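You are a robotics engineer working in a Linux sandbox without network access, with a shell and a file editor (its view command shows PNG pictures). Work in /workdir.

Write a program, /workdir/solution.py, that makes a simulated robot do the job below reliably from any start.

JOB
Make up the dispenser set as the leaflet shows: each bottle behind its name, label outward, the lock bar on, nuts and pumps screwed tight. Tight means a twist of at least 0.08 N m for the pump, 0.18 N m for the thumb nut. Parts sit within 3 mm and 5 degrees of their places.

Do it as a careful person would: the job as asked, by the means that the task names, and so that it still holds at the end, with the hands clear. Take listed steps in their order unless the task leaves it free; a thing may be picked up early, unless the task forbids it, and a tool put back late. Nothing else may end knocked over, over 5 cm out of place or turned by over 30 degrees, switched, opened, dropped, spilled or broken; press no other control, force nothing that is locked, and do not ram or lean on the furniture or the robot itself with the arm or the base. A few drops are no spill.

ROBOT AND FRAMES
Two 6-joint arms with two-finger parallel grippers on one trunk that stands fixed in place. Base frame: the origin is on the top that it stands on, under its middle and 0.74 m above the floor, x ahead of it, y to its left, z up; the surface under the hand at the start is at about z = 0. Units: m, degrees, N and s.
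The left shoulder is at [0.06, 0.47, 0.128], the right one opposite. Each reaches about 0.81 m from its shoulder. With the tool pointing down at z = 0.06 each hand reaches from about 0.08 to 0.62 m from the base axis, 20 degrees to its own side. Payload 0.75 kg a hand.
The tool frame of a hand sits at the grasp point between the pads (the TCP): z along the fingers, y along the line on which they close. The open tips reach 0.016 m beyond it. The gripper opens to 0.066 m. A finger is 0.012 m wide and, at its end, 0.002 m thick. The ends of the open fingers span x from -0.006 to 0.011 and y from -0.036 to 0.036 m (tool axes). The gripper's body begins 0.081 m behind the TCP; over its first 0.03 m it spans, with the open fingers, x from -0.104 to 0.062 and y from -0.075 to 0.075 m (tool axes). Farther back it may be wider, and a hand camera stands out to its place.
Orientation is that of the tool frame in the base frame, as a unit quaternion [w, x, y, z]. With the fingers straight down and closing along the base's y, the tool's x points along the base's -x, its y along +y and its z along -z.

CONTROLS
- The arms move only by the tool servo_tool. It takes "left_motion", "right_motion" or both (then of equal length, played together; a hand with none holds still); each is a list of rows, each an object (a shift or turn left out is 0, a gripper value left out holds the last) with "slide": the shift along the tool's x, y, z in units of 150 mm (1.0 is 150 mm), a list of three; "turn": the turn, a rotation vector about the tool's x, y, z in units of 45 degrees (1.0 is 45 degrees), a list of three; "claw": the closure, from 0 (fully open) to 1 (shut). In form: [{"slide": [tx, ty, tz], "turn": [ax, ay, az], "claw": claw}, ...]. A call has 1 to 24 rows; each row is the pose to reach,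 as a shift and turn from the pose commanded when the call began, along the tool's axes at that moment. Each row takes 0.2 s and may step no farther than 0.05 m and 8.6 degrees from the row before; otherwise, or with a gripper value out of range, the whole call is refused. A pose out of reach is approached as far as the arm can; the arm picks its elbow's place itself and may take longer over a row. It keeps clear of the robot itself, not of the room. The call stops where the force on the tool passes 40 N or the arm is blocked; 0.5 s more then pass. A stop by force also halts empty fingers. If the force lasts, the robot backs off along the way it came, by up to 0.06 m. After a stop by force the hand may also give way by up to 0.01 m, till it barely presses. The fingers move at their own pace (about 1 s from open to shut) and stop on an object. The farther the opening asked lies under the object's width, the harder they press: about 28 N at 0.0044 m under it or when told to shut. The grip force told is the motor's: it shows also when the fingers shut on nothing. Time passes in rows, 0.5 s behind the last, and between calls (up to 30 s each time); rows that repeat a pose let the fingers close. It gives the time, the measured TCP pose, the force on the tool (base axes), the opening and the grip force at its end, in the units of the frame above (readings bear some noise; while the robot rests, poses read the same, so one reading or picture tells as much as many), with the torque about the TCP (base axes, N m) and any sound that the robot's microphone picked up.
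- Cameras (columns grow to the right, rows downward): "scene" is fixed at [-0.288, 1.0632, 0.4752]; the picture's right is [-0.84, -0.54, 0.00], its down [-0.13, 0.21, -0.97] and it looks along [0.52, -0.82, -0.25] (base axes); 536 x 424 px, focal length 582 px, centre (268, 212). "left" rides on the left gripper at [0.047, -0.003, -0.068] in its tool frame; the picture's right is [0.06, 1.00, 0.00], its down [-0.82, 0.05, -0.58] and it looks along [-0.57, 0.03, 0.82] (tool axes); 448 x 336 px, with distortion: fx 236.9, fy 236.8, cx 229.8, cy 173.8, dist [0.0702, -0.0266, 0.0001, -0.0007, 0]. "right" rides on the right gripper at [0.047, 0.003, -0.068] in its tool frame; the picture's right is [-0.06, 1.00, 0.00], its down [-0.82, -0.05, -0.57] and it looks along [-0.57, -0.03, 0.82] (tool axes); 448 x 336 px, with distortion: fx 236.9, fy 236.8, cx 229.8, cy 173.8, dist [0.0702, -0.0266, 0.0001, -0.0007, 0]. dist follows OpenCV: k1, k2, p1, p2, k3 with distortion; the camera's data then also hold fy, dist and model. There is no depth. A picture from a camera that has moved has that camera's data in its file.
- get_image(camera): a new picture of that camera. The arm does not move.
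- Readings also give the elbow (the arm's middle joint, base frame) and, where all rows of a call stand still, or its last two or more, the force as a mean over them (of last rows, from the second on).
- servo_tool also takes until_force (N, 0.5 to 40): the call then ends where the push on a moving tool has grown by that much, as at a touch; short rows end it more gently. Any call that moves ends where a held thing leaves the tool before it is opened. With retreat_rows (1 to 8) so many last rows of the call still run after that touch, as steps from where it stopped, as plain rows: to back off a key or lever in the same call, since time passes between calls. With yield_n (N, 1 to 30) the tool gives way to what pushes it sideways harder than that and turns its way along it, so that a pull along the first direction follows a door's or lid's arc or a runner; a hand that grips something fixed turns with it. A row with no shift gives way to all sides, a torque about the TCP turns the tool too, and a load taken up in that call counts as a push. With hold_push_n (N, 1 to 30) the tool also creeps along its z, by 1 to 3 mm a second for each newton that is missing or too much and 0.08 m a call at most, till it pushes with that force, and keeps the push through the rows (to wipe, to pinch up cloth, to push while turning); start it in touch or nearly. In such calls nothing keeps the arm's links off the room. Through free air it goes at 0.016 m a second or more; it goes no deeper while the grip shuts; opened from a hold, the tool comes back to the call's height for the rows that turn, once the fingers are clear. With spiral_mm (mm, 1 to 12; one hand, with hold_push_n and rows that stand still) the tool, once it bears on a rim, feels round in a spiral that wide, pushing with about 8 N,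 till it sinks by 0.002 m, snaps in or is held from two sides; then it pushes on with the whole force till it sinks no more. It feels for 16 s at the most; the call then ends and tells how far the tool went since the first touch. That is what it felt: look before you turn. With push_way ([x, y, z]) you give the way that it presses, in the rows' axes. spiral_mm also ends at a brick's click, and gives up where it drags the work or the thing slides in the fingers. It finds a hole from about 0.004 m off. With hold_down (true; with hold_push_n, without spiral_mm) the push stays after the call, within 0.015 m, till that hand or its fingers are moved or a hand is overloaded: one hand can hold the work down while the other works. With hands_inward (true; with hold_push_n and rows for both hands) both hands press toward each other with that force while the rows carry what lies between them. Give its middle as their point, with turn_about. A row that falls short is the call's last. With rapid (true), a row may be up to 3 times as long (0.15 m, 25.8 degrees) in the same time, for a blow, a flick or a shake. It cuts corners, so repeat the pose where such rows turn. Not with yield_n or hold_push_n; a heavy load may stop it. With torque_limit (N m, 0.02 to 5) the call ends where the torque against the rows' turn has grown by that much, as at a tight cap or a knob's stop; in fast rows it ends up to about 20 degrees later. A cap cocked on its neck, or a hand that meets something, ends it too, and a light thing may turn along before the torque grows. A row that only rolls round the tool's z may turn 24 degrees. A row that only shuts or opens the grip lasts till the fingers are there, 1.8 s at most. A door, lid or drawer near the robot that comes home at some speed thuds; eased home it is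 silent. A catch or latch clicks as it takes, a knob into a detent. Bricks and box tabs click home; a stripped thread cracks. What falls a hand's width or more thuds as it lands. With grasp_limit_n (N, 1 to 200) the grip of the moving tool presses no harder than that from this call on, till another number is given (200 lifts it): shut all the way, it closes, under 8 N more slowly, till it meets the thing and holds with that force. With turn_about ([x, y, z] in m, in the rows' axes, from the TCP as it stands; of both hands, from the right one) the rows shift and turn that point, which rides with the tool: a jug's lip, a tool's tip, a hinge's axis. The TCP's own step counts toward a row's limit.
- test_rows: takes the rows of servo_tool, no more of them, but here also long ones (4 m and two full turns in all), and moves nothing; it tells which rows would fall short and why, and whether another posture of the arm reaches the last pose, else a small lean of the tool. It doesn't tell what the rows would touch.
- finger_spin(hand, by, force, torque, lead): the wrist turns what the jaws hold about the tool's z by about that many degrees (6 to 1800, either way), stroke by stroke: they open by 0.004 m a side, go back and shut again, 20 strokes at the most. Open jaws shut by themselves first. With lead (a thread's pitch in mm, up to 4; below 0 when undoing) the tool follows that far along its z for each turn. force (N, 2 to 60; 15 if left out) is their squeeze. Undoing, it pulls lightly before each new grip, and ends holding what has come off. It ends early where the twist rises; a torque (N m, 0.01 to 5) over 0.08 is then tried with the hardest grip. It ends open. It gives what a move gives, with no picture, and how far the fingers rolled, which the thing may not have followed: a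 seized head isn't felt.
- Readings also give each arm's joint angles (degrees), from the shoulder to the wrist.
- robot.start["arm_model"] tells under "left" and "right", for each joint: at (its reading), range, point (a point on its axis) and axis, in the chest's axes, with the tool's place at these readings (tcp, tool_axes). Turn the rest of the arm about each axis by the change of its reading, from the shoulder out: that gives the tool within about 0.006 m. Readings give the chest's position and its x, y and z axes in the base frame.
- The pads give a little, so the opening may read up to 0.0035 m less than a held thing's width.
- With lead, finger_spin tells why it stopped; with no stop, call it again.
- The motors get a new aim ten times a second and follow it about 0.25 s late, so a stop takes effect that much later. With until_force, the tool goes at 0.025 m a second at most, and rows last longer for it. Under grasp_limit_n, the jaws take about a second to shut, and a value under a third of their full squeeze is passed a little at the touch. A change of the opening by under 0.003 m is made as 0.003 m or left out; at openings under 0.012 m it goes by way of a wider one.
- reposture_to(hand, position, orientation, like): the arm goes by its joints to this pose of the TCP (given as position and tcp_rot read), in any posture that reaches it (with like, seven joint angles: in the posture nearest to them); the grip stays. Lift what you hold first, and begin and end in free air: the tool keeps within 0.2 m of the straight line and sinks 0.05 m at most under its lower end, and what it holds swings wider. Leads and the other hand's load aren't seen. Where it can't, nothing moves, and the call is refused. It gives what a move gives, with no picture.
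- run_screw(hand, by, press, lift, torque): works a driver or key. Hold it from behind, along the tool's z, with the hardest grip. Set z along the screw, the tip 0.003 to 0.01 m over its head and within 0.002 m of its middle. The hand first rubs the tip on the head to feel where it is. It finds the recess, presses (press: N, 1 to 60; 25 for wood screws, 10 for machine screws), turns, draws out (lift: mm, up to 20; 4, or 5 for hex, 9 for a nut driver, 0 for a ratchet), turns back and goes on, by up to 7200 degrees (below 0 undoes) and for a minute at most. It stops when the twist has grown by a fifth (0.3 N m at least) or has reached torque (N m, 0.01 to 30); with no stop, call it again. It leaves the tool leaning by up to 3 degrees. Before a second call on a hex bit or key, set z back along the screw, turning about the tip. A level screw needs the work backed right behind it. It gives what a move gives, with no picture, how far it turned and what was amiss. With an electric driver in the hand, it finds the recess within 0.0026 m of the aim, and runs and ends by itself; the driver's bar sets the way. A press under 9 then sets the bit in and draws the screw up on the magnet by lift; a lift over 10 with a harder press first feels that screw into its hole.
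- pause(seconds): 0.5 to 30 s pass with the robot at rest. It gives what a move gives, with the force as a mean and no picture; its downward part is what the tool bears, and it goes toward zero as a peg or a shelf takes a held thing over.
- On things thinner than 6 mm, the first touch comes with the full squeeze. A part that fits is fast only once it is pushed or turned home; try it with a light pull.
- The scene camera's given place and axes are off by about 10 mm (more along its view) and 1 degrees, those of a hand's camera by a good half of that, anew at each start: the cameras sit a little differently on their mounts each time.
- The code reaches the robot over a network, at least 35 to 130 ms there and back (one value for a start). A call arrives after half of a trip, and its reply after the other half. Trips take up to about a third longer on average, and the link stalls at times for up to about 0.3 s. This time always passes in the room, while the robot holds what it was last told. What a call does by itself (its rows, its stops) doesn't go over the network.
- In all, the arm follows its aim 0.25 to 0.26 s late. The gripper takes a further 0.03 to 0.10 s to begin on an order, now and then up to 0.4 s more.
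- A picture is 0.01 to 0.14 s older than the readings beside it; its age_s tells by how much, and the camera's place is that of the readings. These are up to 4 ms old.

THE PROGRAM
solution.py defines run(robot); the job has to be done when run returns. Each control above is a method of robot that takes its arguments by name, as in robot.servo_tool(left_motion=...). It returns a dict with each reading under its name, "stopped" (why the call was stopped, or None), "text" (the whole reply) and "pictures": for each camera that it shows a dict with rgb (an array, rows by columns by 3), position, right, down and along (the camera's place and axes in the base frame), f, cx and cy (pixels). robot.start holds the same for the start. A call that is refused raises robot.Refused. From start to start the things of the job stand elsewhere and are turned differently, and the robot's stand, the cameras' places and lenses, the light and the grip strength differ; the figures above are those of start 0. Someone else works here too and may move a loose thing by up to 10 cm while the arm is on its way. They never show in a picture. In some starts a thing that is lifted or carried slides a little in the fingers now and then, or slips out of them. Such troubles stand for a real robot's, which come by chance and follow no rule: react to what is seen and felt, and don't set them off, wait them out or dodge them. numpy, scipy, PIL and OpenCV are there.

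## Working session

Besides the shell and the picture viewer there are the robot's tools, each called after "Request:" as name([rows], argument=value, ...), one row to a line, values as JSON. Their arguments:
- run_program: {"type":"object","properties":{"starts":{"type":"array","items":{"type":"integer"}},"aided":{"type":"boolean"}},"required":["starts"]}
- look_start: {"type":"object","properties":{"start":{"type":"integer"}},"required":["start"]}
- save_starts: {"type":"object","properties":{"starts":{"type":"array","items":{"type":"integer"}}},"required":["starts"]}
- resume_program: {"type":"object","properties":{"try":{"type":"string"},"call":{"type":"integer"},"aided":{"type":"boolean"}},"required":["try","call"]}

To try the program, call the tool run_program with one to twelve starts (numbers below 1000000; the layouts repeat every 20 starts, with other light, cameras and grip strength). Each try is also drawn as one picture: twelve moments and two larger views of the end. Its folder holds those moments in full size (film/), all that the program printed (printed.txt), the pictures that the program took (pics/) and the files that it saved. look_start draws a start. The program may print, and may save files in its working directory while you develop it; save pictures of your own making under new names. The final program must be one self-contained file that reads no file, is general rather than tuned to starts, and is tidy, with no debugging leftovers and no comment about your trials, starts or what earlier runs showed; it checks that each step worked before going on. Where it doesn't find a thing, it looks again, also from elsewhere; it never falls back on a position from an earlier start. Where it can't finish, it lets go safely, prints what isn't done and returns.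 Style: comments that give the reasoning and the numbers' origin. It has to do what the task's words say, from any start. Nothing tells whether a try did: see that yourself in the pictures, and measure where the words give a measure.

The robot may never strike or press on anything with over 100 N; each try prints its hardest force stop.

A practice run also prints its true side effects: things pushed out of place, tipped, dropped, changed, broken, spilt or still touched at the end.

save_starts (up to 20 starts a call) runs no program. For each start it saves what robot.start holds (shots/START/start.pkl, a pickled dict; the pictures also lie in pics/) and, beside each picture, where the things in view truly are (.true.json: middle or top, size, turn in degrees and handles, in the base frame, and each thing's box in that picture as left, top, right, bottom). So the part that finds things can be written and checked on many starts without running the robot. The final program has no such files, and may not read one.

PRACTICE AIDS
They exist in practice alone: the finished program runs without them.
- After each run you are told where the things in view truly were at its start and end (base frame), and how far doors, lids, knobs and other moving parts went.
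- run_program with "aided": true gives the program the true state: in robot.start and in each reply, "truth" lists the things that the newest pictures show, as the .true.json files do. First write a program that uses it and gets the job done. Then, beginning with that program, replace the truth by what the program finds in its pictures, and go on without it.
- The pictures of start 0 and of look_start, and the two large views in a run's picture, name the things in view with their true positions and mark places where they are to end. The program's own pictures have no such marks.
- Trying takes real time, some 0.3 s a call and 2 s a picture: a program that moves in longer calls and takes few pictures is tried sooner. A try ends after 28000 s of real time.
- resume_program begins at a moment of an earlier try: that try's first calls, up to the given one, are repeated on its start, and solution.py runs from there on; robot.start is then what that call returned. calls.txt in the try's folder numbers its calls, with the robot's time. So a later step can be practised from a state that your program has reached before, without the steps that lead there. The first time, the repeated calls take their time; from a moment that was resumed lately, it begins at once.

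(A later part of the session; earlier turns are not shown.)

```bash
cd /workdir && cat dev/s60_scene.py dev/s70_moves.py dev/s80_stand.py
```

```text
# ---------------------------------------------------------------- looking

# The fingers leave the upper half of a hand's picture free. This ray (tool axes)
# goes through the middle of that half.
EYE = mm(47, 0, -68)
SIGHT = np.array([-np.sin(17 * DEG), 0, np.cos(17 * DEG)])
DRAWS = np.random.default_rng(0).standard_normal((1500, 6))
DRAWS[0] = 0


class Rest:
    """A way in which a part can lie: its pose with its middle over the origin, the turn
    after which it looks the same, and how sure its height (mm) and tilt (degrees) are."""

    def __init__(self, at, period, height=2.5, tilt=0.5):
        self.at, self.period = at, period
        back = adjoint(inverse(pose(turn=six(at)[3:])))
        self.spread = back @ spread_of((20, 20, height), (tilt, tilt, 20)) @ back.T


def standing(kind, z, height=2.5):
    return Rest(pose((0, 0, z)), kind.period, height)


class Scene:
    """The arms and the parts, and the means to find the parts in pictures."""

    def __init__(self, robot):
        self.belief = belief = Belief()
        self.left, self.right = self.arms = [Arm(robot, side, belief) for side in ("left", "right")]
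        self.stand = Thing(belief, "stand", STAND, None)
        self.bottles = [Thing(belief, name + " bottle", BOTTLE, colour) for name, colour in
                        (("shampoo", "green"), ("conditioner", "white"), ("body wash", "orange"))]
        self.bar = Thing(belief, "lock bar", BAR, "red wood")
        self.nuts = [Thing(belief, "thumb nut", NUT, "brass") for _ in range(2)]
        self.pumps = [Thing(belief, "pump", PUMP, "black") for _ in range(3)]
        self.rack = Thing(belief, "pump rack", RACK, "pine")
        self.things = [self.stand, *self.bottles, self.bar, *self.nuts, *self.pumps, self.rack]
        note("scene", scene=self)  #DEV

    def find_camera(self, view):
        """Find how the camera sits on the hand from the outline of the fingers."""
        arm, masked = view.arm, view.free
        view.free, view.maps = view.whole, {}
        expected, spread, _ = self.belief.between(arm.camera, arm.fingers)
        shape, steps = fingers(arm.opening), np.arange(-16, 17, 2) * MM
        starts = view.search(shape, [(expected, list(itertools.product(steps, repeat=3)))], best=4)
        fit = max((view.fit(shape, at, spread, 10, expected) for at in starts), key=lambda f: f.match)
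        view.free, view.maps = masked, {}
        note("fit", view=view, name="fingers", shape=shape, fit=fit, ok=fit.match > 0.6)  #DEV
        if fit.match > 0.6:
            self.belief.learn(arm.camera, arm.fingers, fit)
        return fit.match > 0.6

    def screens(self, thing):
        """The other parts, as what may hide this one (in its frame)."""
        back = inverse(thing.pose)
        return [Group([other.kind.shape], back @ other.pose, shows=False)
                for other in self.things if other.known and other is not thing]

    def judge(self, view, thing, starts, reach, colour=None):
        """Fit the thing from each of these poses. Returns the best fit, rated from 0 to 1
        by its edges, how far it lies from what was expected, and its colour if asked."""
        expected, spread, _ = self.belief.between(view.arm.camera, thing)
        screens = Group(self.screens(thing) + [Mark(np.empty((0, 9)))])
        loose = any(thing is arm.held for arm in self.arms) or tilt_of(thing.pose) > 30 * DEG
        shape = Group([thing.kind.whole if loose else thing.kind.shape, screens])
        fits = [view.fit(shape, at, spread, reach, expected) for at in starts]
        for fit in fits:
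            off = six(inverse(expected) @ fit.at)
            fit.surprise = off @ np.linalg.solve(spread, off)
            fit.rating = fit.match * fit.count / (fit.count + 4) / (1 + (fit.surprise / 50) ** 2)
            if colour:
                heart = thing.kind.heart
                heart = heart[~screens.hides(inverse(fit.at)[:3, 3], heart)]
                fit.share, count = view.share(colour, carry(fit.at, heart))
                # A label covers up to half of a bottle.
                fit.rating *= min(1, fit.share / 0.55) if count > 2 else 0.8
            fit.shape = shape  #DEV
        return max(fits, key=lambda fit: fit.rating)

    def refit(self, view, thing):
        """The best fit of the thing among the poses that it is likely to have."""
        expected, spread, _ = self.belief.between(view.arm.camera, thing)
        skin = thing.kind.shape.skin
        skin = skin[view.in_view(carry(expected, skin))[1]]
        starts = [expected]
        if len(skin) >= 10:
            # The factor is taken from the last row up, so that a turn brings its shift along.
            root = np.linalg.cholesky(spread[::-1, ::-1])[::-1, ::-1]
            skin = skin[::len(skin) // 8]
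            blur = np.array([view.project(carry(expected @ unsix(root @ d), skin)) for d in DRAWS[:20]]).std(0).max()
            if blur > 2.5:      # px; the fit alone might then settle on the wrong edges
                shifts = 1.4 * DRAWS[:int(min(25 * blur ** 2, 1500)), :3] @ (expected[:3, :3] @ root[:3, :3]).T
                turned = [expected @ unsix(1.2 * root[:, 3:] @ d[3:]) for d in DRAWS[:3 if thing.kind is NUT else 16]]
                starts += view.search(thing.kind.shape, [(at, shifts) for at in turned], best=4)
        return self.judge(view, thing, starts, 10)

    def track(self, view, thing, least=0.5, fit=None):
        """Look for the thing where it should be, and learn from what is seen."""
        fit = fit or self.refit(view, thing)
        note("fit", view=view, name=thing.name, shape=fit.shape, fit=fit, ok=fit.rating > least, thing=thing)  #DEV
        if fit.rating > least:
            self.belief.learn(view.arm.camera, thing, fit)
        return fit.rating > least

    def candidates(self, view, thing, rest, near, radius):
        """Poses in the room, within radius of near, at which the picture may show the thing."""
        kind, back = thing.kind, inverse(view.pose)
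        middle = carry(rest.at, kind.middle)
        # Steps of 4 px in place, and as much at the thing's ends in turn.
        step = np.clip(4 * length(carry(back, np.r_[near[:2], middle[2]])) / view.f[0], 3 * MM, 6 * MM)
        steps = np.arange(-radius, radius, step)
        places = np.array([(near[0] + x, near[1] + y, 0) for x in steps for y in steps])
        pixels, keep = view.in_view(carry(back, places + middle))
        if thing.colour:
            mask = cv2.blur((view.coloured(thing.colour) & view.free).astype(np.float32), (17, 17)) > 0.2
            i = np.rint(pixels[keep]).astype(int)
            keep[keep] = mask[i[:, 1], i[:, 0]]
        elif len(places):   # a large part may have its middle behind a finger
            keep[:] = True
        places = places[keep]
        reach = np.linalg.norm(carry(rest.at, kind.shape.skin)[:, :2], axis=1).max()
        yaws = np.linspace(0, rest.period, int(rest.period * reach / (2 * step)) + 1, endpoint=False)
        # The outline changes with the view, so it is worked out anew for each cell.
        cells = np.floor((places - np.r_[near[:2], 0]) / max(0.06, 2 * reach) + 0.5)
        trials = []
        for cell in np.unique(cells, axis=0):
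            here = places[(cells == cell).all(1)]
            trials += [(back @ upright(*here.mean(0), yaw) @ rest.at, (here - here.mean(0)) @ back[:3, :3].T)
                       for yaw in yaws]
        return [view.pose @ at for at in view.search(kind.shape, trials, best=14)]

    def find(self, view, thing, rests, near, radius, least=0.55):
        """Look for the thing anywhere within radius of near, resting in one of these ways."""
        thing.known, best = False, (least, None, None, None)
        taken = [other.middle for other in self.things if other.known and other.kind is thing.kind]
        for rest in rests:
            for at in self.candidates(view, thing, rest, near, radius):
                thing.put(None, at, rest.spread)
                fit = self.judge(view, thing, [inverse(view.pose) @ at], 12, thing.colour)
                middle = carry(view.pose @ fit.at, thing.kind.middle)
                if fit.rating > best[0] and all(length(middle - other) > 0.024 for other in taken):
                    best = fit.rating, fit, at, rest
        _, fit, at, rest = best
        if fit:
            thing.put(None, at, rest.spread)
            self.belief.learn(view.arm.camera, thing, fit)
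            thing.known = True
        note("fit", view=view, name="find " + thing.name, shape=fit and fit.shape, fit=fit, ok=bool(fit), thing=thing)  #DEV
        return thing.known

    def clearance(self, T, opening, but=()):
        """How near a hand at T comes to the known parts, but for these."""
        back = inverse(T)
        return min([hand_clearance(carry(back @ thing.pose, thing.kind.skin), opening)
                    for thing in self.things if thing.known and thing not in but], default=1.0)


def vantage(point, heading, distance, lean=0.0):
    """The hand's pose from which its camera sees this point from so far off."""
    T = hand_pose((0, 0, 0), heading, lean)
    return shifted(T, point - carry(T, EYE + distance * SIGHT))


# ---------------------------------------------------------------- getting about

HEADINGS = np.arange(0, 360, 15) * DEG


class Worker(Scene):
    """Moves that keep clear of the parts, and looks from where they can be seen."""

    def other(self, arm):
        return self.right if arm is self.left else self.left

    def ceiling(self, arm):
        """The height at which the hand, with what it holds, passes 0.02 m over everything."""
        tops = [carry(t.pose, t.kind.skin)[:, 2].max() for t in self.things if t.known and t is not arm.held]
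        hang = carry(arm.held.at, arm.held.kind.skin)[:, 2].max() if arm.held else 0
        return max(tops + [RACK_TOP + 0.04]) + max(hang, 16 * MM) + 0.02

    def travel(self, arm, T, opening=None):
        """Go up, across and down to T; the other arm first gets out of the way."""
        if not self.other(arm).parked:
            self.park(self.other(arm))
        self.cross(arm, T, opening)

    def cross(self, arm, T, opening=None):
        height = self.ceiling(arm)
        tip = arm.held.at[:3, 3] if arm.held else (0, 0, 0)
        ends = [arm.eased(raised(end, height), tip) for end in (arm.pose, T) if end[2, 3] < height - 0.004]
        arm.go(*ends, T, opening=opening)

    def park(self, arm):
        self.cross(arm, hand_pose((0.33, arm.sign * 0.32, max(0.24, self.ceiling(arm))), 0))

    def vantages(self, arm, point, heading, distance, lean=0.0):
        """Poses in reach and high enough from which to see a point, the best first."""
        height = self.ceiling(arm)
        for extra in (0, 12 * DEG, 24 * DEG):
            for turn in (0, 20, -20, 45, -45, 70, -70):
                T = raised(vantage(point, heading + turn * DEG, distance, lean + extra), height)
                if arm.solve(T) is not None:
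                    yield T

    def look_at(self, arm, point, heading, distance, lean=0.0):
        """A picture of a point from about this heading, or None if it is out of sight."""
        for T in self.vantages(arm, point, heading, distance, lean):
            self.travel(arm, T)
            return arm.view()
        return None

    def outward(self, arm, point):
        """The heading from the arm's shoulder to a point."""
        return heading_of(point - arm.joints.shoulder)


# ---------------------------------------------------------------- the stand

ON_TOP = Rest(np.eye(4), np.pi, height=0.7, tilt=0.15)
MAST_RADIUS = 0.05      # the foot of the camera mast, at the base's origin


class StandWork(Worker):
    def __init__(self, robot):
        super().__init__(robot)
        self.trays = np.empty((0, 3))   # points at which tray has been seen

    def calibrate(self, arm):
        """Find the camera on the hand; dark things behind the fingers can spoil a try."""
        view = arm.view(arm.robot.start["pictures"][arm.side])
        for heading in (-40, 0, -80, 40):
            if self.find_camera(view):
                return
            self.travel(arm, hand_pose((0.2, arm.sign * 0.12, 0.24), arm.sign * heading * DEG))
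            view = arm.view()
        raise Trouble(f"the {arm.side} camera does not show its fingers")

    def find_stand(self, view, near):
        """Search the picture for the stand within 0.13 m of a place."""
        before, known = self.stand.pose, self.stand.known
        if not self.find(view, self.stand, [ON_TOP], near, 0.13):
            self.stand.put(None, before, ON_TOP.spread)
            self.stand.known = known
            return False
        # Its shape is the same end for end; a shift by hand does not turn it right round.
        if abs(wrap(yaw_of(self.stand.pose) - yaw_of(before))) > 90 * DEG:
            self.stand.turn(np.pi)
        return True

    def survey_stand(self, arm, near, agreeing=2):
        """Look at the stand from several sides, till enough pictures in a row agree."""
        run = 0
        for turn, distance, lean in ((0, 0.36, 15), (-55, 0.3, 5), (45, 0.3, 15), (0, 0.27, 0),
                                     (-30, 0.42, 20), (25, 0.42, 20), (-70, 0.33, 10), (70, 0.33, 10)):
            point = self.stand.middle if run else np.r_[near[:2], DECK]
            heading = self.outward(arm, point) + arm.sign * turn * DEG
            view = self.look_at(arm, point, heading, distance, lean * DEG)
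            if view is None:
                continue
            if self.stand.known and self.track(view, self.stand):
                run += 1
                self.note_trays(view)
                if run >= agreeing:
                    return
            else:
                run = int(self.find_stand(view, point))
        raise Trouble("the stand was not found")

    def note_trays(self, view):
        blue = cv2.erode((view.coloured("blue") & view.free).astype(np.uint8), np.ones((5, 5), np.uint8))
        rays = view.ray(4 * np.argwhere(blue[::4, ::4])[:, ::-1]) @ view.arm.camera.pose[:3, :3].T
        eye, rays = view.arm.camera.pose[:3, 3], rays[rays[:, 2] < -0.5]
        points = eye + rays * (0.01 - eye[2]) / rays[:, 2:]
        self.trays = np.vstack([self.trays, points[(np.abs(points[:, 1]) < 0.2) & (points[:, 0] < 0.45)]])

    def spare_reach(self, at):
        """By how much the arms can do the job with upright hands on a stand at this pose.
        The left one brings the nuts to the posts, the right one the pumps to the pockets."""
        return -max(arm.overreach(hand_pose(carry(at, (s * x, 0, 0.165)), 0))
                    for arm, x in ((self.left, POST), (self.right, PITCH)) for s in (-1, 1))

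    def berth(self):
        """The best pose for the stand: in both arms' reach, clear of mast and trays."""
        def gap(at, points):
            local = np.abs(carry(inverse(at), points)[:, :2]) - mm(137, 40)
            return np.min(local.max(1), initial=1.0)

        def merit(at):
            # A tray may be brushed, and a few blue specks are not a tray.
            rooms = gap(at, np.zeros((1, 3))) - MAST_RADIUS - 0.005, gap(at, self.trays) + 0.005
            return min(self.spare_reach(at), max(min(rooms), 0.004)) + 0.1 * min(*rooms, 0.03)

        return max((upright(x, y, 0, yaw * DEG) for x in np.arange(0.2, 0.25, 0.005)
                    for y in np.arange(-0.01, 0.06, 0.005) for yaw in range(-10, 21, 5)), key=merit)

    def bring_stand(self):
        """The arms' reaches overlap only in a strip before the mast, so the stand is
        drawn there by its posts: it is too heavy to lift."""
        goal = self.berth()
        note("berth", goal=goal, spare=self.spare_reach(goal))  #DEV
        for _ in range(7):
            at = self.stand.pose
            if self.spare_reach(at) > 0.003:
                return
            # The nearer post leads and the other trails; that one is then swung into line.
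            ends = sorted((-POST, POST), key=lambda x: length(carry(at, (x, 0, 0)) - carry(goal, (-POST, 0, 0))))
            ways = [carry(goal, (to, 0, 0)) - carry(at, (x, 0, 0)) for x, to in zip(ends, (-POST, POST))]
            k = int(length(ways[0]) < 0.03 and length(ways[1]) > length(ways[0]))
            try:
                self.drag(ends[k], carry(goal, ((-POST, POST)[k], 0, 0)))
            except Trouble as trouble:
                note("trouble", text=str(trouble))  #DEV
                self.let_go()
                self.survey_stand(self.left, self.stand.middle)
        raise Trouble("the stand could not be brought within reach")

    def drag(self, end, to):
        """Take the post at this end low down, and draw it to a place."""
        stand = self.stand

        def grip(point, heading, height=0.066):     # the stud then ends 0.019 m under the palm
            return hand_pose((*point[:2], height), heading) @ pose(-PADS)

        post = carry(stand.pose, (end, 0, 0))
        arm = min(self.arms, key=lambda arm: max(arm.overreach(grip(p, 0)) for p in (post, to)))
        inward = heading_of(stand.middle - post)
        headings = [h for h in sorted(HEADINGS, key=lambda h: abs(wrap(h - inward)))
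                    if all(arm.solve(grip(p, h + d * DEG)) is not None for p in (post, to) for d in (-15, 15))]
        if not headings:
            raise Trouble("the stand is out of reach")
        heading = headings[0]
        self.travel(arm, arm.eased(grip(post, heading, self.ceiling(arm))), GAPE)
        if not self.track(arm.view(), stand):
            raise Trouble("the stand is no longer where it was seen")
        post = carry(stand.pose, (end, 0, 0))
        arm.go(arm.eased(grip(post, heading, 0.15)), grip(post, heading, 0.075), pace=0.02)
        arm.settle(grip(post, heading), 2.5 * MM)
        arm.set_fingers(0)
        if not 7 * MM < arm.opening < 14 * MM:
            raise Trouble("the fingers missed the post")
        try:
            # The arm gives some 0.03 m under the drag, so it is sent on by what is missing.
            aim = to
            for _ in range(4):
                arm.go(arm.eased(grip(aim, heading)), pace=0.012)
                missing = (to - carry(arm.pose, PADS)) * (1, 1, 0)
                if length(missing) < 4 * MM or length(aim + missing - to) > 0.06:
                    break
                aim = aim + 0.9 * missing
        finally:
            self.let_go()
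            # The other end has followed the post about as a trailer would.
            now, far = carry(arm.pose, PADS) * (1, 1, 0), carry(stand.pose, (-end, 0, 0))
            for s in np.linspace(0, 1, 20):
                hitch = post + s * (now - post)
                far = hitch + 2 * POST * unit(far - hitch)
            stand.put(None, upright(*(now + far) / 2, heading_of((now - far) * end)),
                      spread_of((8, 20, 0.7), (0.15, 0.15, 7)))
            note("dragged", at=stand.pose)  #DEV
        self.survey_stand(arm, stand.middle, 1)

    def let_go(self):
        for arm in self.arms:
            if arm.opening < GAPE - 5 * MM:
                arm.relax()
                arm.set_fingers(GAPE)
```

```bash
cd /workdir && cat dev/s84_hands.py dev/s86_bottles.py dev/s88_bar.py
```

```text
# ---------------------------------------------------------------- taking and carrying

def grip_at(x, z, heading, lean=0.0):
    """A hand's pose, in a part's frame, with the point between its pads at x, 0, z."""
    return hand_pose((x, 0, z), heading, lean) @ pose(-PADS)


class Handling(StandWork):
    def sweep(self, arm, place):
        """Pictures of the surroundings of a place, from one side after another."""
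        for turn, distance, lean in ((55, 0.3, 5), (95, 0.3, 5), (0, 0.27, 0), (-45, 0.3, 10),
                                     (-90, 0.3, 20), (20, 0.4, 15)):
            heading = self.outward(arm, place) + arm.sign * turn * DEG
            view = self.look_at(arm, np.r_[place[:2], 0.05], heading, distance, lean * DEG)
            if view is not None:
                yield view

    def sight(self, view, thing, place, radius):
        """See the thing where it was, or else search the picture for it."""
        return thing.known and self.track(view, thing) or self.find(view, thing, RESTS[thing.kind], place, radius)

    def choose_grip(self, arm, thing, grips, goal, opening):
        """The first of these grips that is in reach and clear both where the thing is and at its goal."""
        for grip in grips:
            ends = [arm.eased(at @ grip, grip_tip) for at in (thing.pose, goal) for grip_tip in [inverse(grip)[:3, 3]]]
            # The roll keeps 6 degrees in hand for the corrections to come.
            if all(arm.solve(T @ pose(turn=(0, 0, d * DEG))) is not None for T in ends for d in (-6, 0, 6)) \
                    and self.clearance(ends[0], opening, but=[thing]) > 2 * MM:
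                return grip
        raise Trouble(f"there is no way to take the {thing.name}")

    def pick(self, arm, thing, grip, width, opening=GAPE, within=2 * MM):
        """Take the thing with the hand at grip in its frame, looking twice on the way down."""
        self.travel(arm, arm.eased(raised(thing.pose @ grip, self.ceiling(arm))), opening)
        for height in (0.03, 0):
            if not self.track(arm.view(), thing):
                raise Trouble(f"the {thing.name} is no longer where it was seen")
            arm.go(shifted(thing.pose @ grip, height * UP), pace=0.02)
        arm.settle(thing.pose @ grip, within)
        arm.set_fingers(0)
        note("gripped", opening=arm.opening, squeeze=arm.squeeze)  #DEV
        if not width - 4.5 * MM < arm.opening < width + 2 * MM:
            raise Trouble(f"the fingers missed the {thing.name}")
        thing.home = thing.pose
        # The fingers centre the thing between them.
        at = thing.seen_from(arm.hand)
        at[1, 3] = inverse(grip)[1, 3]
        thing.put(arm.hand, at, 0)
        arm.held, arm.grasp = thing, arm.opening
        self.allow_slide(arm, (1.5, 0.5, 1.5), (1.5, 1.5, 2))

    def put_back(self, arm, opening):
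        """Stand the held thing where it was taken from, and let go."""
        thing = arm.held
        T = thing.home @ inverse(thing.at)
        self.travel(arm, shifted(T, 0.025 * UP))
        arm.settle(shifted(T, 0.012 * UP), 3 * MM)
        arm.go(shifted(T, -3 * MM * UP), pace=0.003)
        arm.relax()
        arm.set_fingers(opening)
        thing.put(None, thing.home, spread_of((4, 4, 1), (0.5, 0.5, 4)))
        arm.held = None
        arm.go(arm.eased(raised(arm.pose, self.ceiling(arm))), pace=0.02)

    def allow_slide(self, arm, shift, turn):
        """The held thing may have moved by so much (mm, degrees; tool axes) between the pads."""
        back = adjoint(inverse(arm.held.at) @ pose(PADS + mm(0, 0, 14)))
        arm.held.loosen(back @ spread_of(shift, turn) @ back.T)

    def check_hold(self, arm):
        """A picture, from which is learnt how the thing sits in the hand by now."""
        thing, view = arm.held, arm.view()
        if arm.opening < arm.grasp - 4 * MM:
            raise Trouble(f"the {thing.name} has slipped out of the fingers")
        self.allow_slide(arm, (0.2, 0.1, 0.3), 0.2)
        fit, steady = self.refit(view, thing), self.belief.cov.copy()
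        self.allow_slide(arm, (3, 0.3, 4), (0.7, 6, 1.5))
        slid = self.refit(view, thing)
        note("hold", steady=fit.rating, slid=slid.rating)  #DEV
        if slid.rating > fit.rating + 0.04:
            fit = slid
        else:
            self.belief.cov = steady
        self.track(view, thing, 0.35, fit)
        return view

    def hand_for(self, arm, goal, height=0.0, pivot=(0, 0, 0)):
        """The hand's pose that puts what it holds so high over a pose on the stand. If the
        hand has to lean for its reach, it does so about a pivot on the thing."""
        T = self.stand.pose @ shifted(goal, height * UP) @ inverse(arm.held.at)
        return arm.eased(T, carry(arm.held.at, pivot))

    def watch(self, arm):
        """Put the other hand where its camera sees the stand and the work from the side."""
        other = self.other(arm)
        across = wrap(yaw_of(self.stand.pose), np.pi) - other.sign * 90 * DEG
        for T in self.vantages(other, carry(self.stand.pose, (0, 0, 0.1)), across, 0.3, 35 * DEG):
            return self.cross(other, T)

    def track_work(self, view):
        """Look for the stand. Once the bar is on, that hides it and stands in for it."""
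        marks = [self.stand] + [self.bar] * (self.bar.parent is self.stand)
        return any([self.track(view, mark) for mark in marks])

    def measure(self, arm):
        """Look, with the other hand too if it is watching, and tell how far the held thing's
        feet are from their places (stand axes)."""
        thing, other = arm.held, self.other(arm)
        arm.hand.loosen(spread_of(0.7, 0.2))    # in touch, the arm bends more than it reads
        seen = self.track_work(self.check_hold(arm))
        if not other.parked:
            view = other.view()
            for hull in finger_hulls(arm.opening):
                view.cover(carry(arm.hand.seen_from(other.camera), hull))
            seen |= self.track_work(view)
            self.track(view, thing)
        if not seen:
            raise Trouble("the stand is no longer where it was seen")
        return self.astray(thing)

    def astray(self, thing):
        off = carry(thing.seen_from(self.stand), thing.kind.feet) - carry(thing.goal, thing.kind.feet)
        note("measure", off=(off * 1000).round(1), turn=(six(thing.seen_from(self.stand) @ inverse(thing.goal))[3:] / DEG).round(1))  #DEV
        return off

    def bring(self, arm, height):
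        """Lift what has just been taken, and carry it to this height over its place."""
        arm.go(shifted(arm.pose, 0.03 * UP))
        self.check_hold(arm)
        self.travel(arm, self.hand_for(arm, arm.held.goal, height))
        self.watch(arm)
        self.measure(arm)

    def enter(self, arm, hover, rim, bevel, radii, twist=0.0):
        """Get the held thing past a rim that lies so far over its place. It will not slide
        on the flat, but off a bevel it does when stirred. So it is set down, and lifted
        again with a better aim unless it has landed within the bevel's width."""
        thing = arm.held
        # On touching, the soft arm splays outward by about 1 mm.
        splay = unit((self.stand.pose @ thing.goal)[:2, 3] - arm.joints.shoulder[:2])
        allowance = -1 * MM * splay @ self.stand.pose[:2, :3]
        for attempt in range(10):
            aim = shifted(thing.goal, allowance * (1, 1, 0))
            arm.go(self.hand_for(arm, aim, hover + 4 * MM), pace=0.008)
            self.measure(arm)
            arm.settle(self.hand_for(arm, aim, hover), 1 * MM, carry(thing.at, thing.kind.feet), 5)
            arm.go(self.hand_for(arm, aim, rim - 5 * MM), pace=0.002)
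            off = landing = self.measure(arm)
            if off[:, 2].max() > rim - 3 * MM and np.abs(off[:, :2]).max() < bevel:
                arm.stir(radii, 6 * MM, twist)
                off = self.measure(arm)
            if off[:, 2].max() < rim - 3 * MM and np.abs(off[:, :2]).max() < 4 * MM:
                return
            allowance = np.clip(allowance - 0.6 * landing.mean(0), -4 * MM, 4 * MM)
        raise Trouble(f"the {thing.name} does not go in")

    def seat(self, arm):
        """Lower what has entered to its place; stirring frees it where it binds."""
        arm.go(self.hand_for(arm, arm.held.goal, -2 * MM), pace=0.004)
        for _ in range(4):
            if self.measure(arm)[:, 2].max() < 2.5 * MM:
                return
            arm.stir((3 * MM, 2 * MM), 4 * MM)
        raise Trouble(f"the {arm.held.name} does not go right down")

    def release(self, arm, opening):
        """Let go of what stands on the stand by now, go straight up, and look at it."""
        thing = arm.held
        arm.relax()
        arm.set_fingers(opening)
        thing.attach(self.stand, spread_of((1, 1, 3), 1))
        arm.held = None
        arm.go(arm.eased(raised(arm.pose, self.ceiling(arm))), pace=0.02)
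        arm.hand.loosen(WANDER)
        seen = False
        for view in (self.other(arm).view(), arm.view()):
            seen |= self.track(view, self.stand) and self.track(view, thing)
        if not seen or (np.abs(self.astray(thing)) > mm(4, 4, 3)).any():
            raise Trouble(f"the {thing.name} does not sit in its place")


# ---------------------------------------------------------------- names and bottles

NAME_PLATE = np.array(list(itertools.product(range(-24, 25, 3), (-40,), (14, 17, 20, 23, 26)))) * MM
LABEL = np.array([[(x, -24, z) for x in range(-13, 14, 2)] for z in range(42, 76)]) * MM
RESTS = {BOTTLE: [standing(BOTTLE, TRAY_FLOOR - 2 * MM)], BAR: [standing(BAR, 20 * MM)],
         NUT: [standing(NUT, TRAY_FLOOR - MM)], PUMP: [standing(PUMP, RACK_TOP)], RACK: [standing(RACK, 0, 1)]}


class BottleWork(Handling):
    def read_names(self):
        """Find the side that bears the names. Each name's plate has its bottle's colour."""
        stand = self.stand
        for lean, arm in itertools.product((25, 35, 15), self.arms):
            view = self.look_at(arm, stand.middle, -arm.sign * 90 * DEG, 0.25, lean * DEG)
            if view is None or not self.track(view, stand):
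                continue
            if arm.camera.seen_from(stand)[1, 3] > 0:
                stand.turn(np.pi)
            # The top's glow tints this face, so the plates are compared with the wood
            # beside them: green is about 0.15 less red, orange 0.25 more.
            at = stand.seen_from(arm.camera)
            *plates, wood = [view.redness(carry(at, NAME_PLATE + (x, 0, 0))) for x in (-PITCH, 0, PITCH, 0.11)]
            note("names", plates=np.array(plates) - wood)  #DEV
            green, orange = np.argmin(plates), np.argmax(plates)
            if plates[green] < wood - 0.06 and plates[orange] > wood + 0.08:
                for bottle, k in zip(self.bottles, (green, 3 - green - orange, orange)):
                    bottle.goal = pose(((k - 1) * PITCH, 0, POCKET_FLOOR))
                return
        raise Trouble("the names on the stand were not found")

    def lettering(self, view, bottle):
        """For each face in sight, by its turn from the front: how much darker the line
        of the name (0.058 m up) is than the blank lines over and under it."""
        at, screens, found = bottle.seen_from(view.arm.camera), Group(self.screens(bottle)), {}
        eye = inverse(at)[:3, 3]
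        for turn in np.arange(4) * np.pi / 2:
            face = upright(0, 0, 0, turn)
            points = carry(face, LABEL)
            pixels, shown = view.in_view(carry(at, points))
            shown &= ~screens.hides(eye, points.reshape(-1, 3)).reshape(shown.shape)
            columns = shown.all(0)
            if unit(eye - points.mean((0, 1))) @ face[:3, 1] > -0.12 or columns.mean() < 0.5:
                continue
            lines = cv2.remap(view.tones[..., 0].copy(), pixels.astype(np.float32), None, cv2.INTER_LINEAR)
            lines = np.convolve(lines[:, columns].mean(1), np.ones(3) / 3, "valid")
            found[turn] = max(1 - lines[k] / min(lines[:k].max(), lines[k:].max()) for k in range(10, 22))
        note("lettering", name=bottle.name, faces={round(t / DEG): round(float(v), 3) for t, v in found.items()})  #DEV
        return found

    def find_label(self, view, bottle):
        """Take the face on which the picture shows the label for the bottle's front."""
        faces = self.lettering(view, bottle)
        if max(faces.values(), default=0) < 0.12:
            return False
        bottle.turn(max(faces, key=faces.get))
        return True

    def locate_bottle(self, bottle):
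        place = bottle.middle if bottle.known else np.array([0.36, 0.33, 0])
        for view in self.sweep(self.left, place):
            for other in self.bottles:
                if other is not bottle and not other.known:
                    self.sight(view, other, place, 0.2)
            if self.sight(view, bottle, place, 0.2) and self.find_label(view, bottle):
                return
        raise Trouble(f"the {bottle.name} was not found")

    def set_bottle(self, bottle):
        arm, goal = self.left, bottle.goal
        self.locate_bottle(bottle)
        # The tips go 0.018 m under the shoulder, no more, so as to fit between two bottles.
        # Looking across the stand, the camera sees it on both sides of the bottle.
        grips = [grip_at(0, BOTTLE_SHOULDER - 2 * MM, h * DEG) for h in (90, -90, 0, 180)]
        self.pick(arm, bottle, self.choose_grip(arm, bottle, grips, self.stand.pose @ goal, GAPE), 48 * MM)
        self.bring(arm, 0.06)
        self.enter(arm, 28 * MM, DECK - POCKET_FLOOR, 2.2 * MM, (6 * MM, 3 * MM))
        self.seat(arm)
        self.release(arm, 55 * MM)


# ---------------------------------------------------------------- the lock bar

class BarWork(BottleWork):
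    def survey_rack(self, wanted):
        """Find the wanted part on the right tray, and what stands in the way there."""
        place, things = np.array([0.36, -0.24, 0]), [self.rack, self.bar, *self.pumps]
        things = [thing for thing in things if thing.parent is None]
        for count, view in enumerate(self.sweep(self.right, place)):
            for thing in things:
                if not thing.known:
                    self.find(view, thing, RESTS[thing.kind], place, 0.2, 0.5)
            if all(thing.known for thing in things) or wanted.known and count >= 3:
                return
        raise Trouble(f"the {wanted.name} was not found")

    def set_bar(self):
        arm, bar = self.right, self.bar
        self.survey_rack(bar)
        if abs(wrap(yaw_of(bar.pose) - yaw_of(self.stand.pose))) > 90 * DEG:
            bar.turn(np.pi)
        bar.goal = pose((0, 0, BAR_SEAT))
        # The tips end flush with its underside, where they will come between two bottles.
        grips = [grip_at(x * MM, 16 * MM, h * DEG) for x in (33, -33, 99, -99) for h in (0, 180)]
        note("clear", c=np.array([self.clearance(bar.pose @ g, 56 * MM, [bar]) for g in grips]))  #DEV
        grips.sort(key=lambda g: (-min(self.clearance(bar.pose @ g, 56 * MM, [bar]), 8 * MM), (bar.pose @ g)[0, 0] > 0))
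        self.pick(arm, bar, self.choose_grip(arm, bar, grips, self.stand.pose @ bar.goal, 56 * MM), 44 * MM, 56 * MM)
        self.bring(arm, 0.05)
        # The necks stand 0.027 m over its seat and guide it to the studs.
        self.enter(arm, 34 * MM, STUD_TIP - BAR_SEAT, 4 * MM, (3 * MM, 2 * MM), 1 * DEG)
        self.seat(arm)
        self.release(arm, 56 * MM)
```

```bash
cd /workdir && cat dev/s90_nuts.py dev/t2.py dev/e13.py dev/devlog.py; cat dev/e14.py
```

```text
# ---------------------------------------------------------------- nuts and pumps

class Thread:
    """How a part screws on. It rests at rim over its place when it misses the thread's
    end, and at start when it has dropped onto the thread."""

    def __init__(self, lead, start, rim, tight, width, lift):
        self.lead, self.start, self.rim, self.width = mm(lead, start, rim, width)
        self.tight = tight              # N m
        self.lift = lift * MM           # how far the open fingers rise before they turn back
        self.opening = self.width + 14 * MM


THREADS = {NUT: Thread(lead=1, start=6, rim=12, tight=0.18, width=26, lift=0),
           PUMP: Thread(lead=4, start=8.5, rim=14.5, tight=0.08, width=32, lift=38)}
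PUMP_SEAT = 120.5 * MM
ROUND_GRIP = mm(0, 0, 23)       # on the roll's axis, the tips 7 mm over the part's foot


class ScrewWork(BarWork):
    def hang_on(self, arm):
        """Drop the held part onto its thread. There is under 1 mm of play, less than
        the arm can aim, so where the part lands on the rim it feels its way round."""
        thing, thread = arm.held, THREADS[arm.held.kind]
        for _ in range(4):
            arm.go(self.hand_for(arm, thing.goal, thread.rim + 15 * MM), pace=0.005)
            self.measure(arm)
            arm.settle(self.hand_for(arm, thing.goal, thread.rim + 9 * MM), 1 * MM, [thing.at[:3, 3]], 4)
            arm.go(self.hand_for(arm, thing.goal, thread.start - 2 * MM), pace=0.002)
            off = self.measure(arm)[0]
            if off[2] > thread.start + 2 * MM and length(off[:2]) < 5 * MM:
                arm.call("servo_tool", **{arm.side + "_motion": [{}] * 4}, hold_push_n=5, spiral_mm=4)
                off = self.measure(arm)[0]
            if off[2] < thread.start + 3.5 * MM and length(off[:2]) < 4.5 * MM:
                return
            arm.relax()
            arm.go(shifted(arm.pose, 0.012 * UP), pace=0.003)
        raise Trouble(f"the {thing.name} does not go onto its thread")

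    def round_grip(self, arm, thing, rolled):
        """The upright pose on the part's axis in which the last joint has this angle."""
        heading = heading_of(-arm.pose[:3, 0]) - (rolled - arm.rolled)
        return hand_pose(thing.pose[:3, 3] + ROUND_GRIP, heading)

    def regrip(self, arm, thing, rolled):
        """Turn the open hand back to this angle, centre it on the part by eye, and shut it."""
        thread = THREADS[thing.kind]
        if thread.lift:
            arm.go(arm.eased(shifted(arm.pose, thread.lift * UP)), pace=0.012)
        arm.roll(rolled - arm.rolled)
        arm.hand.loosen(spread_of(1, 0.2))
        view = arm.view()
        if not self.track_work(view) | self.track(view, thing):
            raise Trouble(f"the {thing.name} is no longer where it was seen")
        self.astray(thing)  #DEV
        T = self.round_grip(arm, thing, rolled)
        if thread.lift:
            arm.go(T, pace=0.008)
        arm.settle(T, 1.2 * MM, tries=4)
        arm.set_fingers(0)
        note("gripped", opening=arm.opening, squeeze=arm.squeeze)  #DEV
        if not thread.width - 4.5 * MM < arm.opening < thread.width + 2 * MM:
            raise Trouble(f"the fingers missed the {thing.name}")

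    def screw(self, arm, thing):
        """Run the part down its thread stroke by stroke, and tighten it."""
        thread = THREADS[thing.kind]
        arm.relax()
        arm.set_fingers(thread.opening)
        thing.put(self.stand, upright(*thing.goal[:2, 3], thing.goal[2, 3] + thread.start,
                                      yaw_of(thing.seen_from(self.stand))), spread_of((1, 1, 0.7), (0.7, 0.7, 2)))
        arm.held = None
        low, high = arm.roll_range()
        note("range", low=low / DEG, high=high / DEG)  #DEV
        total = 0
        for _ in range(14):
            first = low
            if thread.lift:     # the nozzle has to lie between the fingers, one way or the other
                aligned = arm.rolled + heading_of(-arm.pose[:3, 0]) - heading_of(thing.pose[:3, 1])
                first = low + (aligned - low) % np.pi
            self.regrip(arm, thing, first)
            before, stroke = arm.rolled, min(high - arm.rolled, np.pi if thread.lift else 2 * np.pi)
            reply = arm.roll(stroke, 9 * DEG, thread.lead * stroke / (2 * np.pi) + 1 * MM, torque_limit=thread.tight)
            note("stroke", by=(arm.rolled - before) / DEG, torque=reply[arm.side + "_wrist_torque"][2], opening=arm.opening)  #DEV
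            if reply["stopped"]:
                for _ in range(8):
                    r = arm.roll(3 * DEG)
                    note("twist", by=(arm.rolled - before) / DEG, torque=r[arm.side + "_wrist_torque"][2], opening=arm.opening)  #DEV
            turn = arm.rolled - before
            total += turn
            arm.set_fingers(thread.opening)
            thing.turn(-turn)
            thing.at[2, 3] -= thread.lead * turn / (2 * np.pi)
            thing.loosen(spread_of((0.3, 0.3, 0.5), (0.1, 0.1, 2)))
            if reply["stopped"]:
                break
        note("screwed", total=total / DEG)  #DEV
        arm.go(arm.eased(raised(arm.pose, self.ceiling(arm))), pace=0.015)
        view = arm.view()
        self.track_work(view)
        self.track(view, thing)
        self.astray(thing)

    def locate_nut(self, nut):
        place = nut.middle if nut.known else np.array([0.36, 0.28, 0])
        for view in self.sweep(self.left, place):
            for other in self.nuts:
                if other is not nut and not other.known:
                    self.sight(view, other, place, 0.2)
            if self.sight(view, nut, place, 0.2):
                return
        raise Trouble("a thumb nut was not found")

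    def set_nut(self, nut, end):
        arm = self.left
        self.locate_nut(nut)
        nut.turn(self.outward(arm, nut.middle) - yaw_of(nut.pose))
        across = wrap(yaw_of(self.stand.pose), np.pi) - 90 * DEG
        nut.goal = upright(end, 0, BAR_SEAT + BAR_THICKNESS, across - yaw_of(self.stand.pose))
        self.pick(arm, nut, hand_pose(ROUND_GRIP, 0), 26 * MM, 44 * MM, 1.2 * MM)
        arm.go(shifted(arm.pose, 0.03 * UP))
        self.check_hold(arm)
        self.travel(arm, self.hand_for(arm, nut.goal, 0.04))
        self.measure(arm)
        self.hang_on(arm)
        self.screw(arm, nut)

    def find_nozzle(self, view, pump):
        """Turn the pump's frame to where the picture shows all three edges of its nozzle."""
        def clearness(at):
            edges = [view.visible_edges(edge, at, 1.5)[1:] for edge in NOZZLE]
            return np.prod([view.steps(*edge, 2)[1].max(1).mean() if len(edge[0]) > 2 else 0 for edge in edges])

        turns = np.arange(0, 360, 4) * DEG
        scores = np.array([clearness(pump.seen_from(view.arm.camera) @ upright(0, 0, 0, turn)) for turn in turns])
        best = turns[scores.argmax()]
        rival = scores[np.abs(wrap(turns - best)) > 20 * DEG].max()
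        note("nozzle", turn=best / DEG, best=float(scores.max()), other=float(rival))  #DEV
        pump.turn(best)
        pump.loosen(spread_of(0, (0, 0, 4)))
        return scores.max() > max(0.6, 1.15 * rival)

    def locate_pump(self, pump):
        """Look straight down on the pump, which shows where its nozzle points."""
        for heading in (0, 90, -60):
            if not pump.known:
                self.survey_rack(pump)
            view = self.look_at(self.right, carry(pump.pose, mm(0, 0, 30)), heading * DEG, 0.14, -10 * DEG)
            pump.loosen(spread_of((3, 3, 1), (0.5, 0.5, 3)))
            if view and self.sight(view, pump, pump.middle, 0.12) and self.find_nozzle(view, pump):
                self.track(view, pump)
                return
        raise Trouble("a pump was not found")

    def feed_tube(self, arm):
        """Lower the held pump's tube through the neck, whose bore leaves it 5 mm of play."""
        pump, rim = arm.held, THREADS[PUMP].rim

        def at(height):     # of the collar over the neck
            return self.hand_for(arm, pump.goal, rim + height, (0, 0, -min(height, TUBE)))

        self.travel(arm, at(TUBE + 0.02))
        for _ in range(3):
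            self.measure(arm)
            arm.settle(at(TUBE + 0.011), 1.5 * MM, [carry(pump.at, (0, 0, -TUBE))])
            self.measure(arm)
            off = carry(pump.seen_from(self.stand), (0, 0, -TUBE)) - pump.goal[:3, 3]
            if length(off[:2]) < 2.5 * MM:
                return arm.go(at(TUBE), at(0.06), at(0.04), pace=0.005)
        raise Trouble("the pump's tube cannot be brought over the neck")

    def set_pump(self, pump, bottle):
        arm = self.right
        self.locate_pump(pump)
        pump.goal = upright(bottle.goal[0, 3], 0, PUMP_SEAT, ENGAGE)
        grips = [hand_pose(ROUND_GRIP, h * DEG) for h in (90, -90)]
        grips.sort(key=lambda grip: (self.stand.pose @ pump.goal @ grip)[1, 0])
        self.pick(arm, pump, self.choose_grip(arm, pump, grips, self.stand.pose @ pump.goal, 46 * MM), 32 * MM, 46 * MM, 1.2 * MM)
        arm.go(arm.eased(shifted(arm.pose, (TUBE + 0.01) * UP), carry(pump.at, (0, 0, -TUBE))), pace=0.012)
        self.check_hold(arm)
        self.feed_tube(arm)
        self.hang_on(arm)
        self.screw(arm, pump)


ENGAGE = 18 * DEG
def run(robot):
    job = BarWork(robot)
    for arm in job.arms: job.calibrate(arm)
    job.survey_stand(job.left, np.array([0.37, 0.03, 0]), 3)
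    job.survey_stand(job.right, job.stand.middle, 3)
    job.bring_stand()
    job.read_names()
    for b in job.bottles:
        job.set_bottle(b)
    job.set_bar()
    job.right.view()
def resume(job):
    job.bar.put(job.stand,job.bar.goal,spread_of((.4,.4,.2),(.1,.05,.15)))
    for b in job.bottles: b.put(job.stand,b.goal,spread_of((.5,.5,.2),(.3,.3,1)))
    for n,e in zip(job.nuts,(-POST,POST)): job.set_nut(n,e)
    for p,b in zip(job.pumps,job.bottles): job.set_pump(p,b)
    job.park(job.right)


# ================================================================ DEV ONLY
import pickle, time, os
class _Dev:
    views=[]; log=[]; scene=None; calls=0; replies=[]; truth={}; lines=[]
def _f(v,k=1): return '['+' '.join('%.1f'%(x*k) for x in np.ravel(v))+']'
def _p(T): return '%s yaw %.1f tilt %.1f'%(_f(T[:3,3],1000),yaw_of(T)/DEG,min(tilt_of(T),np.pi-tilt_of(T))/DEG)
def say(*a): _Dev.lines.append('%3d '%_Dev.calls+' '.join(str(x) for x in a))
def _flush(view):
    if getattr(view,'drawn',None) is None: return
    s=2; im=cv2.resize(((view.rgb[:,:,::-1]/255.)**.7*255).astype(np.uint8),None,fx=s,fy=s,interpolation=cv2.INTER_CUBIC)
    for i,(px,col,text) in enumerate(view.drawn):
        for p in px: cv2.circle(im,tuple(np.rint(((p+.5)*s-.5)*16).astype(int)),18,col,-1,cv2.LINE_AA,4)
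        cv2.putText(im,text,(4,im.shape[0]-8-24*i),0,.7,col,2)
    cv2.putText(im,str(view.call)+' '+view.arm.side,(4,24),0,.8,(0,255,255),2)
    cv2.imwrite('v%03d.jpg'%view.call,im,[1,88])
def note(what,**k):
    if what=='scene': _Dev.scene=k['scene']
    elif what=='view':
        for v in _Dev.views: _flush(v)
        v=k['view']; v.drawn=[]; v.call=_Dev.calls or (0 if v.arm.side=='left' else 999); _Dev.views=[v]
    elif what=='fit':
        v,f=k['view'],k['fit']
        if f is None: say('  ',k['name'],'NOT FOUND'); v.drawn.append(([],(0,0,255),k['name']+' none')); return
        free=v.free
        if k['name']=='fingers': v.free=v.whole
        px=v.visible_edges(k['shape'],f.at)[1]; v.free=free
        text='%s r%.2f m%.2f n%d c%.2f s%.0f'%(k['name'],getattr(f,'rating',f.match),f.match,f.count,getattr(f,'share',0),getattr(f,'surprise',0))
        v.drawn.append((px,((0,255,0),(255,255,0),(255,0,255))[len(v.drawn)%3] if k['ok'] else (0,0,255),text))
        t=k.get('thing'); extra=''
        if t is not None:
            extra=_p(v.pose@f.at) if t.parent is None or t.parent not in (v.arm.hand,) else 'in hand '+_f(six(DOWN@v.arm.camera.at@f.at)/[MM,MM,MM,DEG,DEG,DEG])
        say('  ',v.arm.side[0],'OK ' if k['ok'] else 'BAD',text,extra)
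        _Dev.log.append(dict(call=v.call,name=k['name'],side=v.arm.side,at=f.at,info=f.info,ok=k['ok'],angles=v.arm.joints.angles.copy(),opening=v.arm.opening,mount=v.arm.camera.at.copy(),match=f.match,
            held=v.arm.held.name if v.arm.held else None,zeros=v.arm.joints.zeros.copy(),world=None if t is None else t.pose,inhand=t is not None and t.parent is v.arm.hand,placed=t is not None and t.parent is _Dev.scene.stand))
    elif what=='go':
        d=k['at'][:3,3]-k['T'][:3,3]; r=_Dev.replies[-1][2]
        say(k['side'][0],'go',_f(k['T'][:3,3],1000),'hd %.0f lean %.0f'%(heading_of(-k['T'][:3,0])/DEG,180-tilt_of(k['T'])/DEG),'off',_f(d,1000),_f(six(k['at']@inverse(k['T']))[3:]/DEG),'F',_f(r[k['side']+'_wrist_force']),'lag',_f((k['arm'].aim-k['arm'].joints.angles)/DEG),'mv',_f((k['arm'].joints.angles-k['before'])/DEG),k['stopped'] or '')
    else: say(what,{a:(_p(b) if getattr(b,'shape',0)==(4,4) else np.round(b,4).tolist() if isinstance(b,(np.ndarray,float)) else b) for a,b in k.items()})
class _Recorder:
    def __init__(s,robot): s._r=robot; s.start=robot.start; s.Refused=robot.Refused; _Dev.replies.append(('start',{},s._strip(robot.start)))
    def _strip(s,r):
        r=dict(r); r['pictures']={c:{a:b for a,b in p.items() if a!='rgb'} for c,p in (r.get('pictures') or {}).items()}; return r
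    def __getattr__(s,name):
        def call(**k):
            _Dev.calls+=1
            try: r=getattr(s._r,name)(**k)
            except s.Refused as e:
                _Dev.replies.append((name,k,str(e))); say('REFUSED',name,str(e)[:300]); raise
            _Dev.replies.append((name,k,s._strip(r)))
            if name not in('get_image',) and (name!='servo_tool' or len(k)>1 or r['stopped']):
                t=r['text']; own=[l for l in t.split('\n') if not l.startswith(('left_','right_','chest','time_s','left joints','right joints'))]
                say('CALL',name,{a:b for a,b in k.items() if 'motion' not in a},'t',r.get('time_s'),' | '.join(own)[:600])
            return r
        return call
_run=run
def run(robot):
    t0=time.time()
    try: _run(_Recorder(robot))
    except BaseException:
        import traceback; say(traceback.format_exc()); raise
    finally:
        for v in _Dev.views: _flush(v)
        if _Dev.scene:
            for a in _Dev.scene.arms: say(a.side,'zeros',_f(a.joints.zeros/DEG),'mount',_f((a.camera.at-a.told_mount)[:3,3],1000),'sag',_f(a.sag/DEG))
            for t in _Dev.scene.things:
                if t.known: say(t.name,_p(t.pose))
        say('real',round(time.time()-t0),'cpu',round(time.process_time()))
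        open('dev.txt','w').write('\n'.join(_Dev.lines)+'\n'); pickle.dump(dict(replies=_Dev.replies,log=_Dev.log),open('log.pkl','wb'))
def resume(job):
    job.bar.put(job.stand,job.bar.goal,spread_of((.4,.4,.2),(.1,.05,.15)))
    for b in job.bottles: b.put(job.stand,b.goal,spread_of((.5,.5,.2),(.3,.3,1)))
    arm=job.left; nut=job.nuts[0]; th=THREADS[NUT]
    job.locate_nut(nut); home=None
    across = wrap(yaw_of(job.stand.pose), np.pi) - 90 * DEG
    nut.goal = upright(-POST, 0, BAR_SEAT + BAR_THICKNESS, across - yaw_of(job.stand.pose))
    def hand(): return _f((six(DOWN@nut.at)/[MM,MM,MM,DEG,DEG,DEG])[[0,2,4]])
    for tips,push in CFG:
        if nut.parent is None: nut.turn(job.outward(arm, nut.middle) - yaw_of(nut.pose))
        job.pick(arm,nut,hand_pose(mm(0,0,16+tips),0),26*MM,42*MM,1.2*MM)
        home=nut.home=nut.home if home is None else home
        arm.go(shifted(arm.pose,0.02*UP),pace=0.004); job.check_hold(arm)
        if arm.pose[1,3]>0.15: job.travel(arm,job.hand_for(arm,nut.goal,0.04)); job.measure(arm)
        arm.go(job.hand_for(arm, nut.goal, th.rim + 15 * MM), pace=0.005); job.measure(arm); h0=hand()
        arm.settle(job.hand_for(arm, nut.goal, th.rim + 7 * MM), 1 * MM, [nut.at[:3, 3]], 4)
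        arm.go(job.hand_for(arm, nut.goal, th.rim -1 * MM), pace=0.002)
        o1=off=job.measure(arm)[0]; h1=hand()
        r=arm.call("servo_tool", left_motion=[{}] * 4, hold_push_n=push, spiral_mm=3)
        off=job.measure(arm)[0]; job.measure(arm); off=job.measure(arm)[0]
        ok=off[2]<9*MM and length(off[:2])<4*MM and tilt_of(nut.pose)<6*DEG
        say('TRIAL',tips,push,ok,h0,'land',_f(o1,1000),h1,'end',_f(off,1000),hand(),r['left_wrist_force'],r['text'][r['text'].find('first touch'):][:40])
        if ok:
            arm.relax(); arm.set_fingers(42*MM); nut.put(job.stand,shifted(nut.goal,6*MM*UP),spread_of((1,1,.5),.5)); arm.held=None
        else:
            arm.relax(); arm.go(shifted(arm.pose,0.02*UP),pace=0.004); job.check_hold(arm); job.put_back(arm,42*MM)
CFG=[(10,2),(10,2),(10,2),(13,2),(13,2),(6,2),(6,2),(3,2),(3,2)]
```

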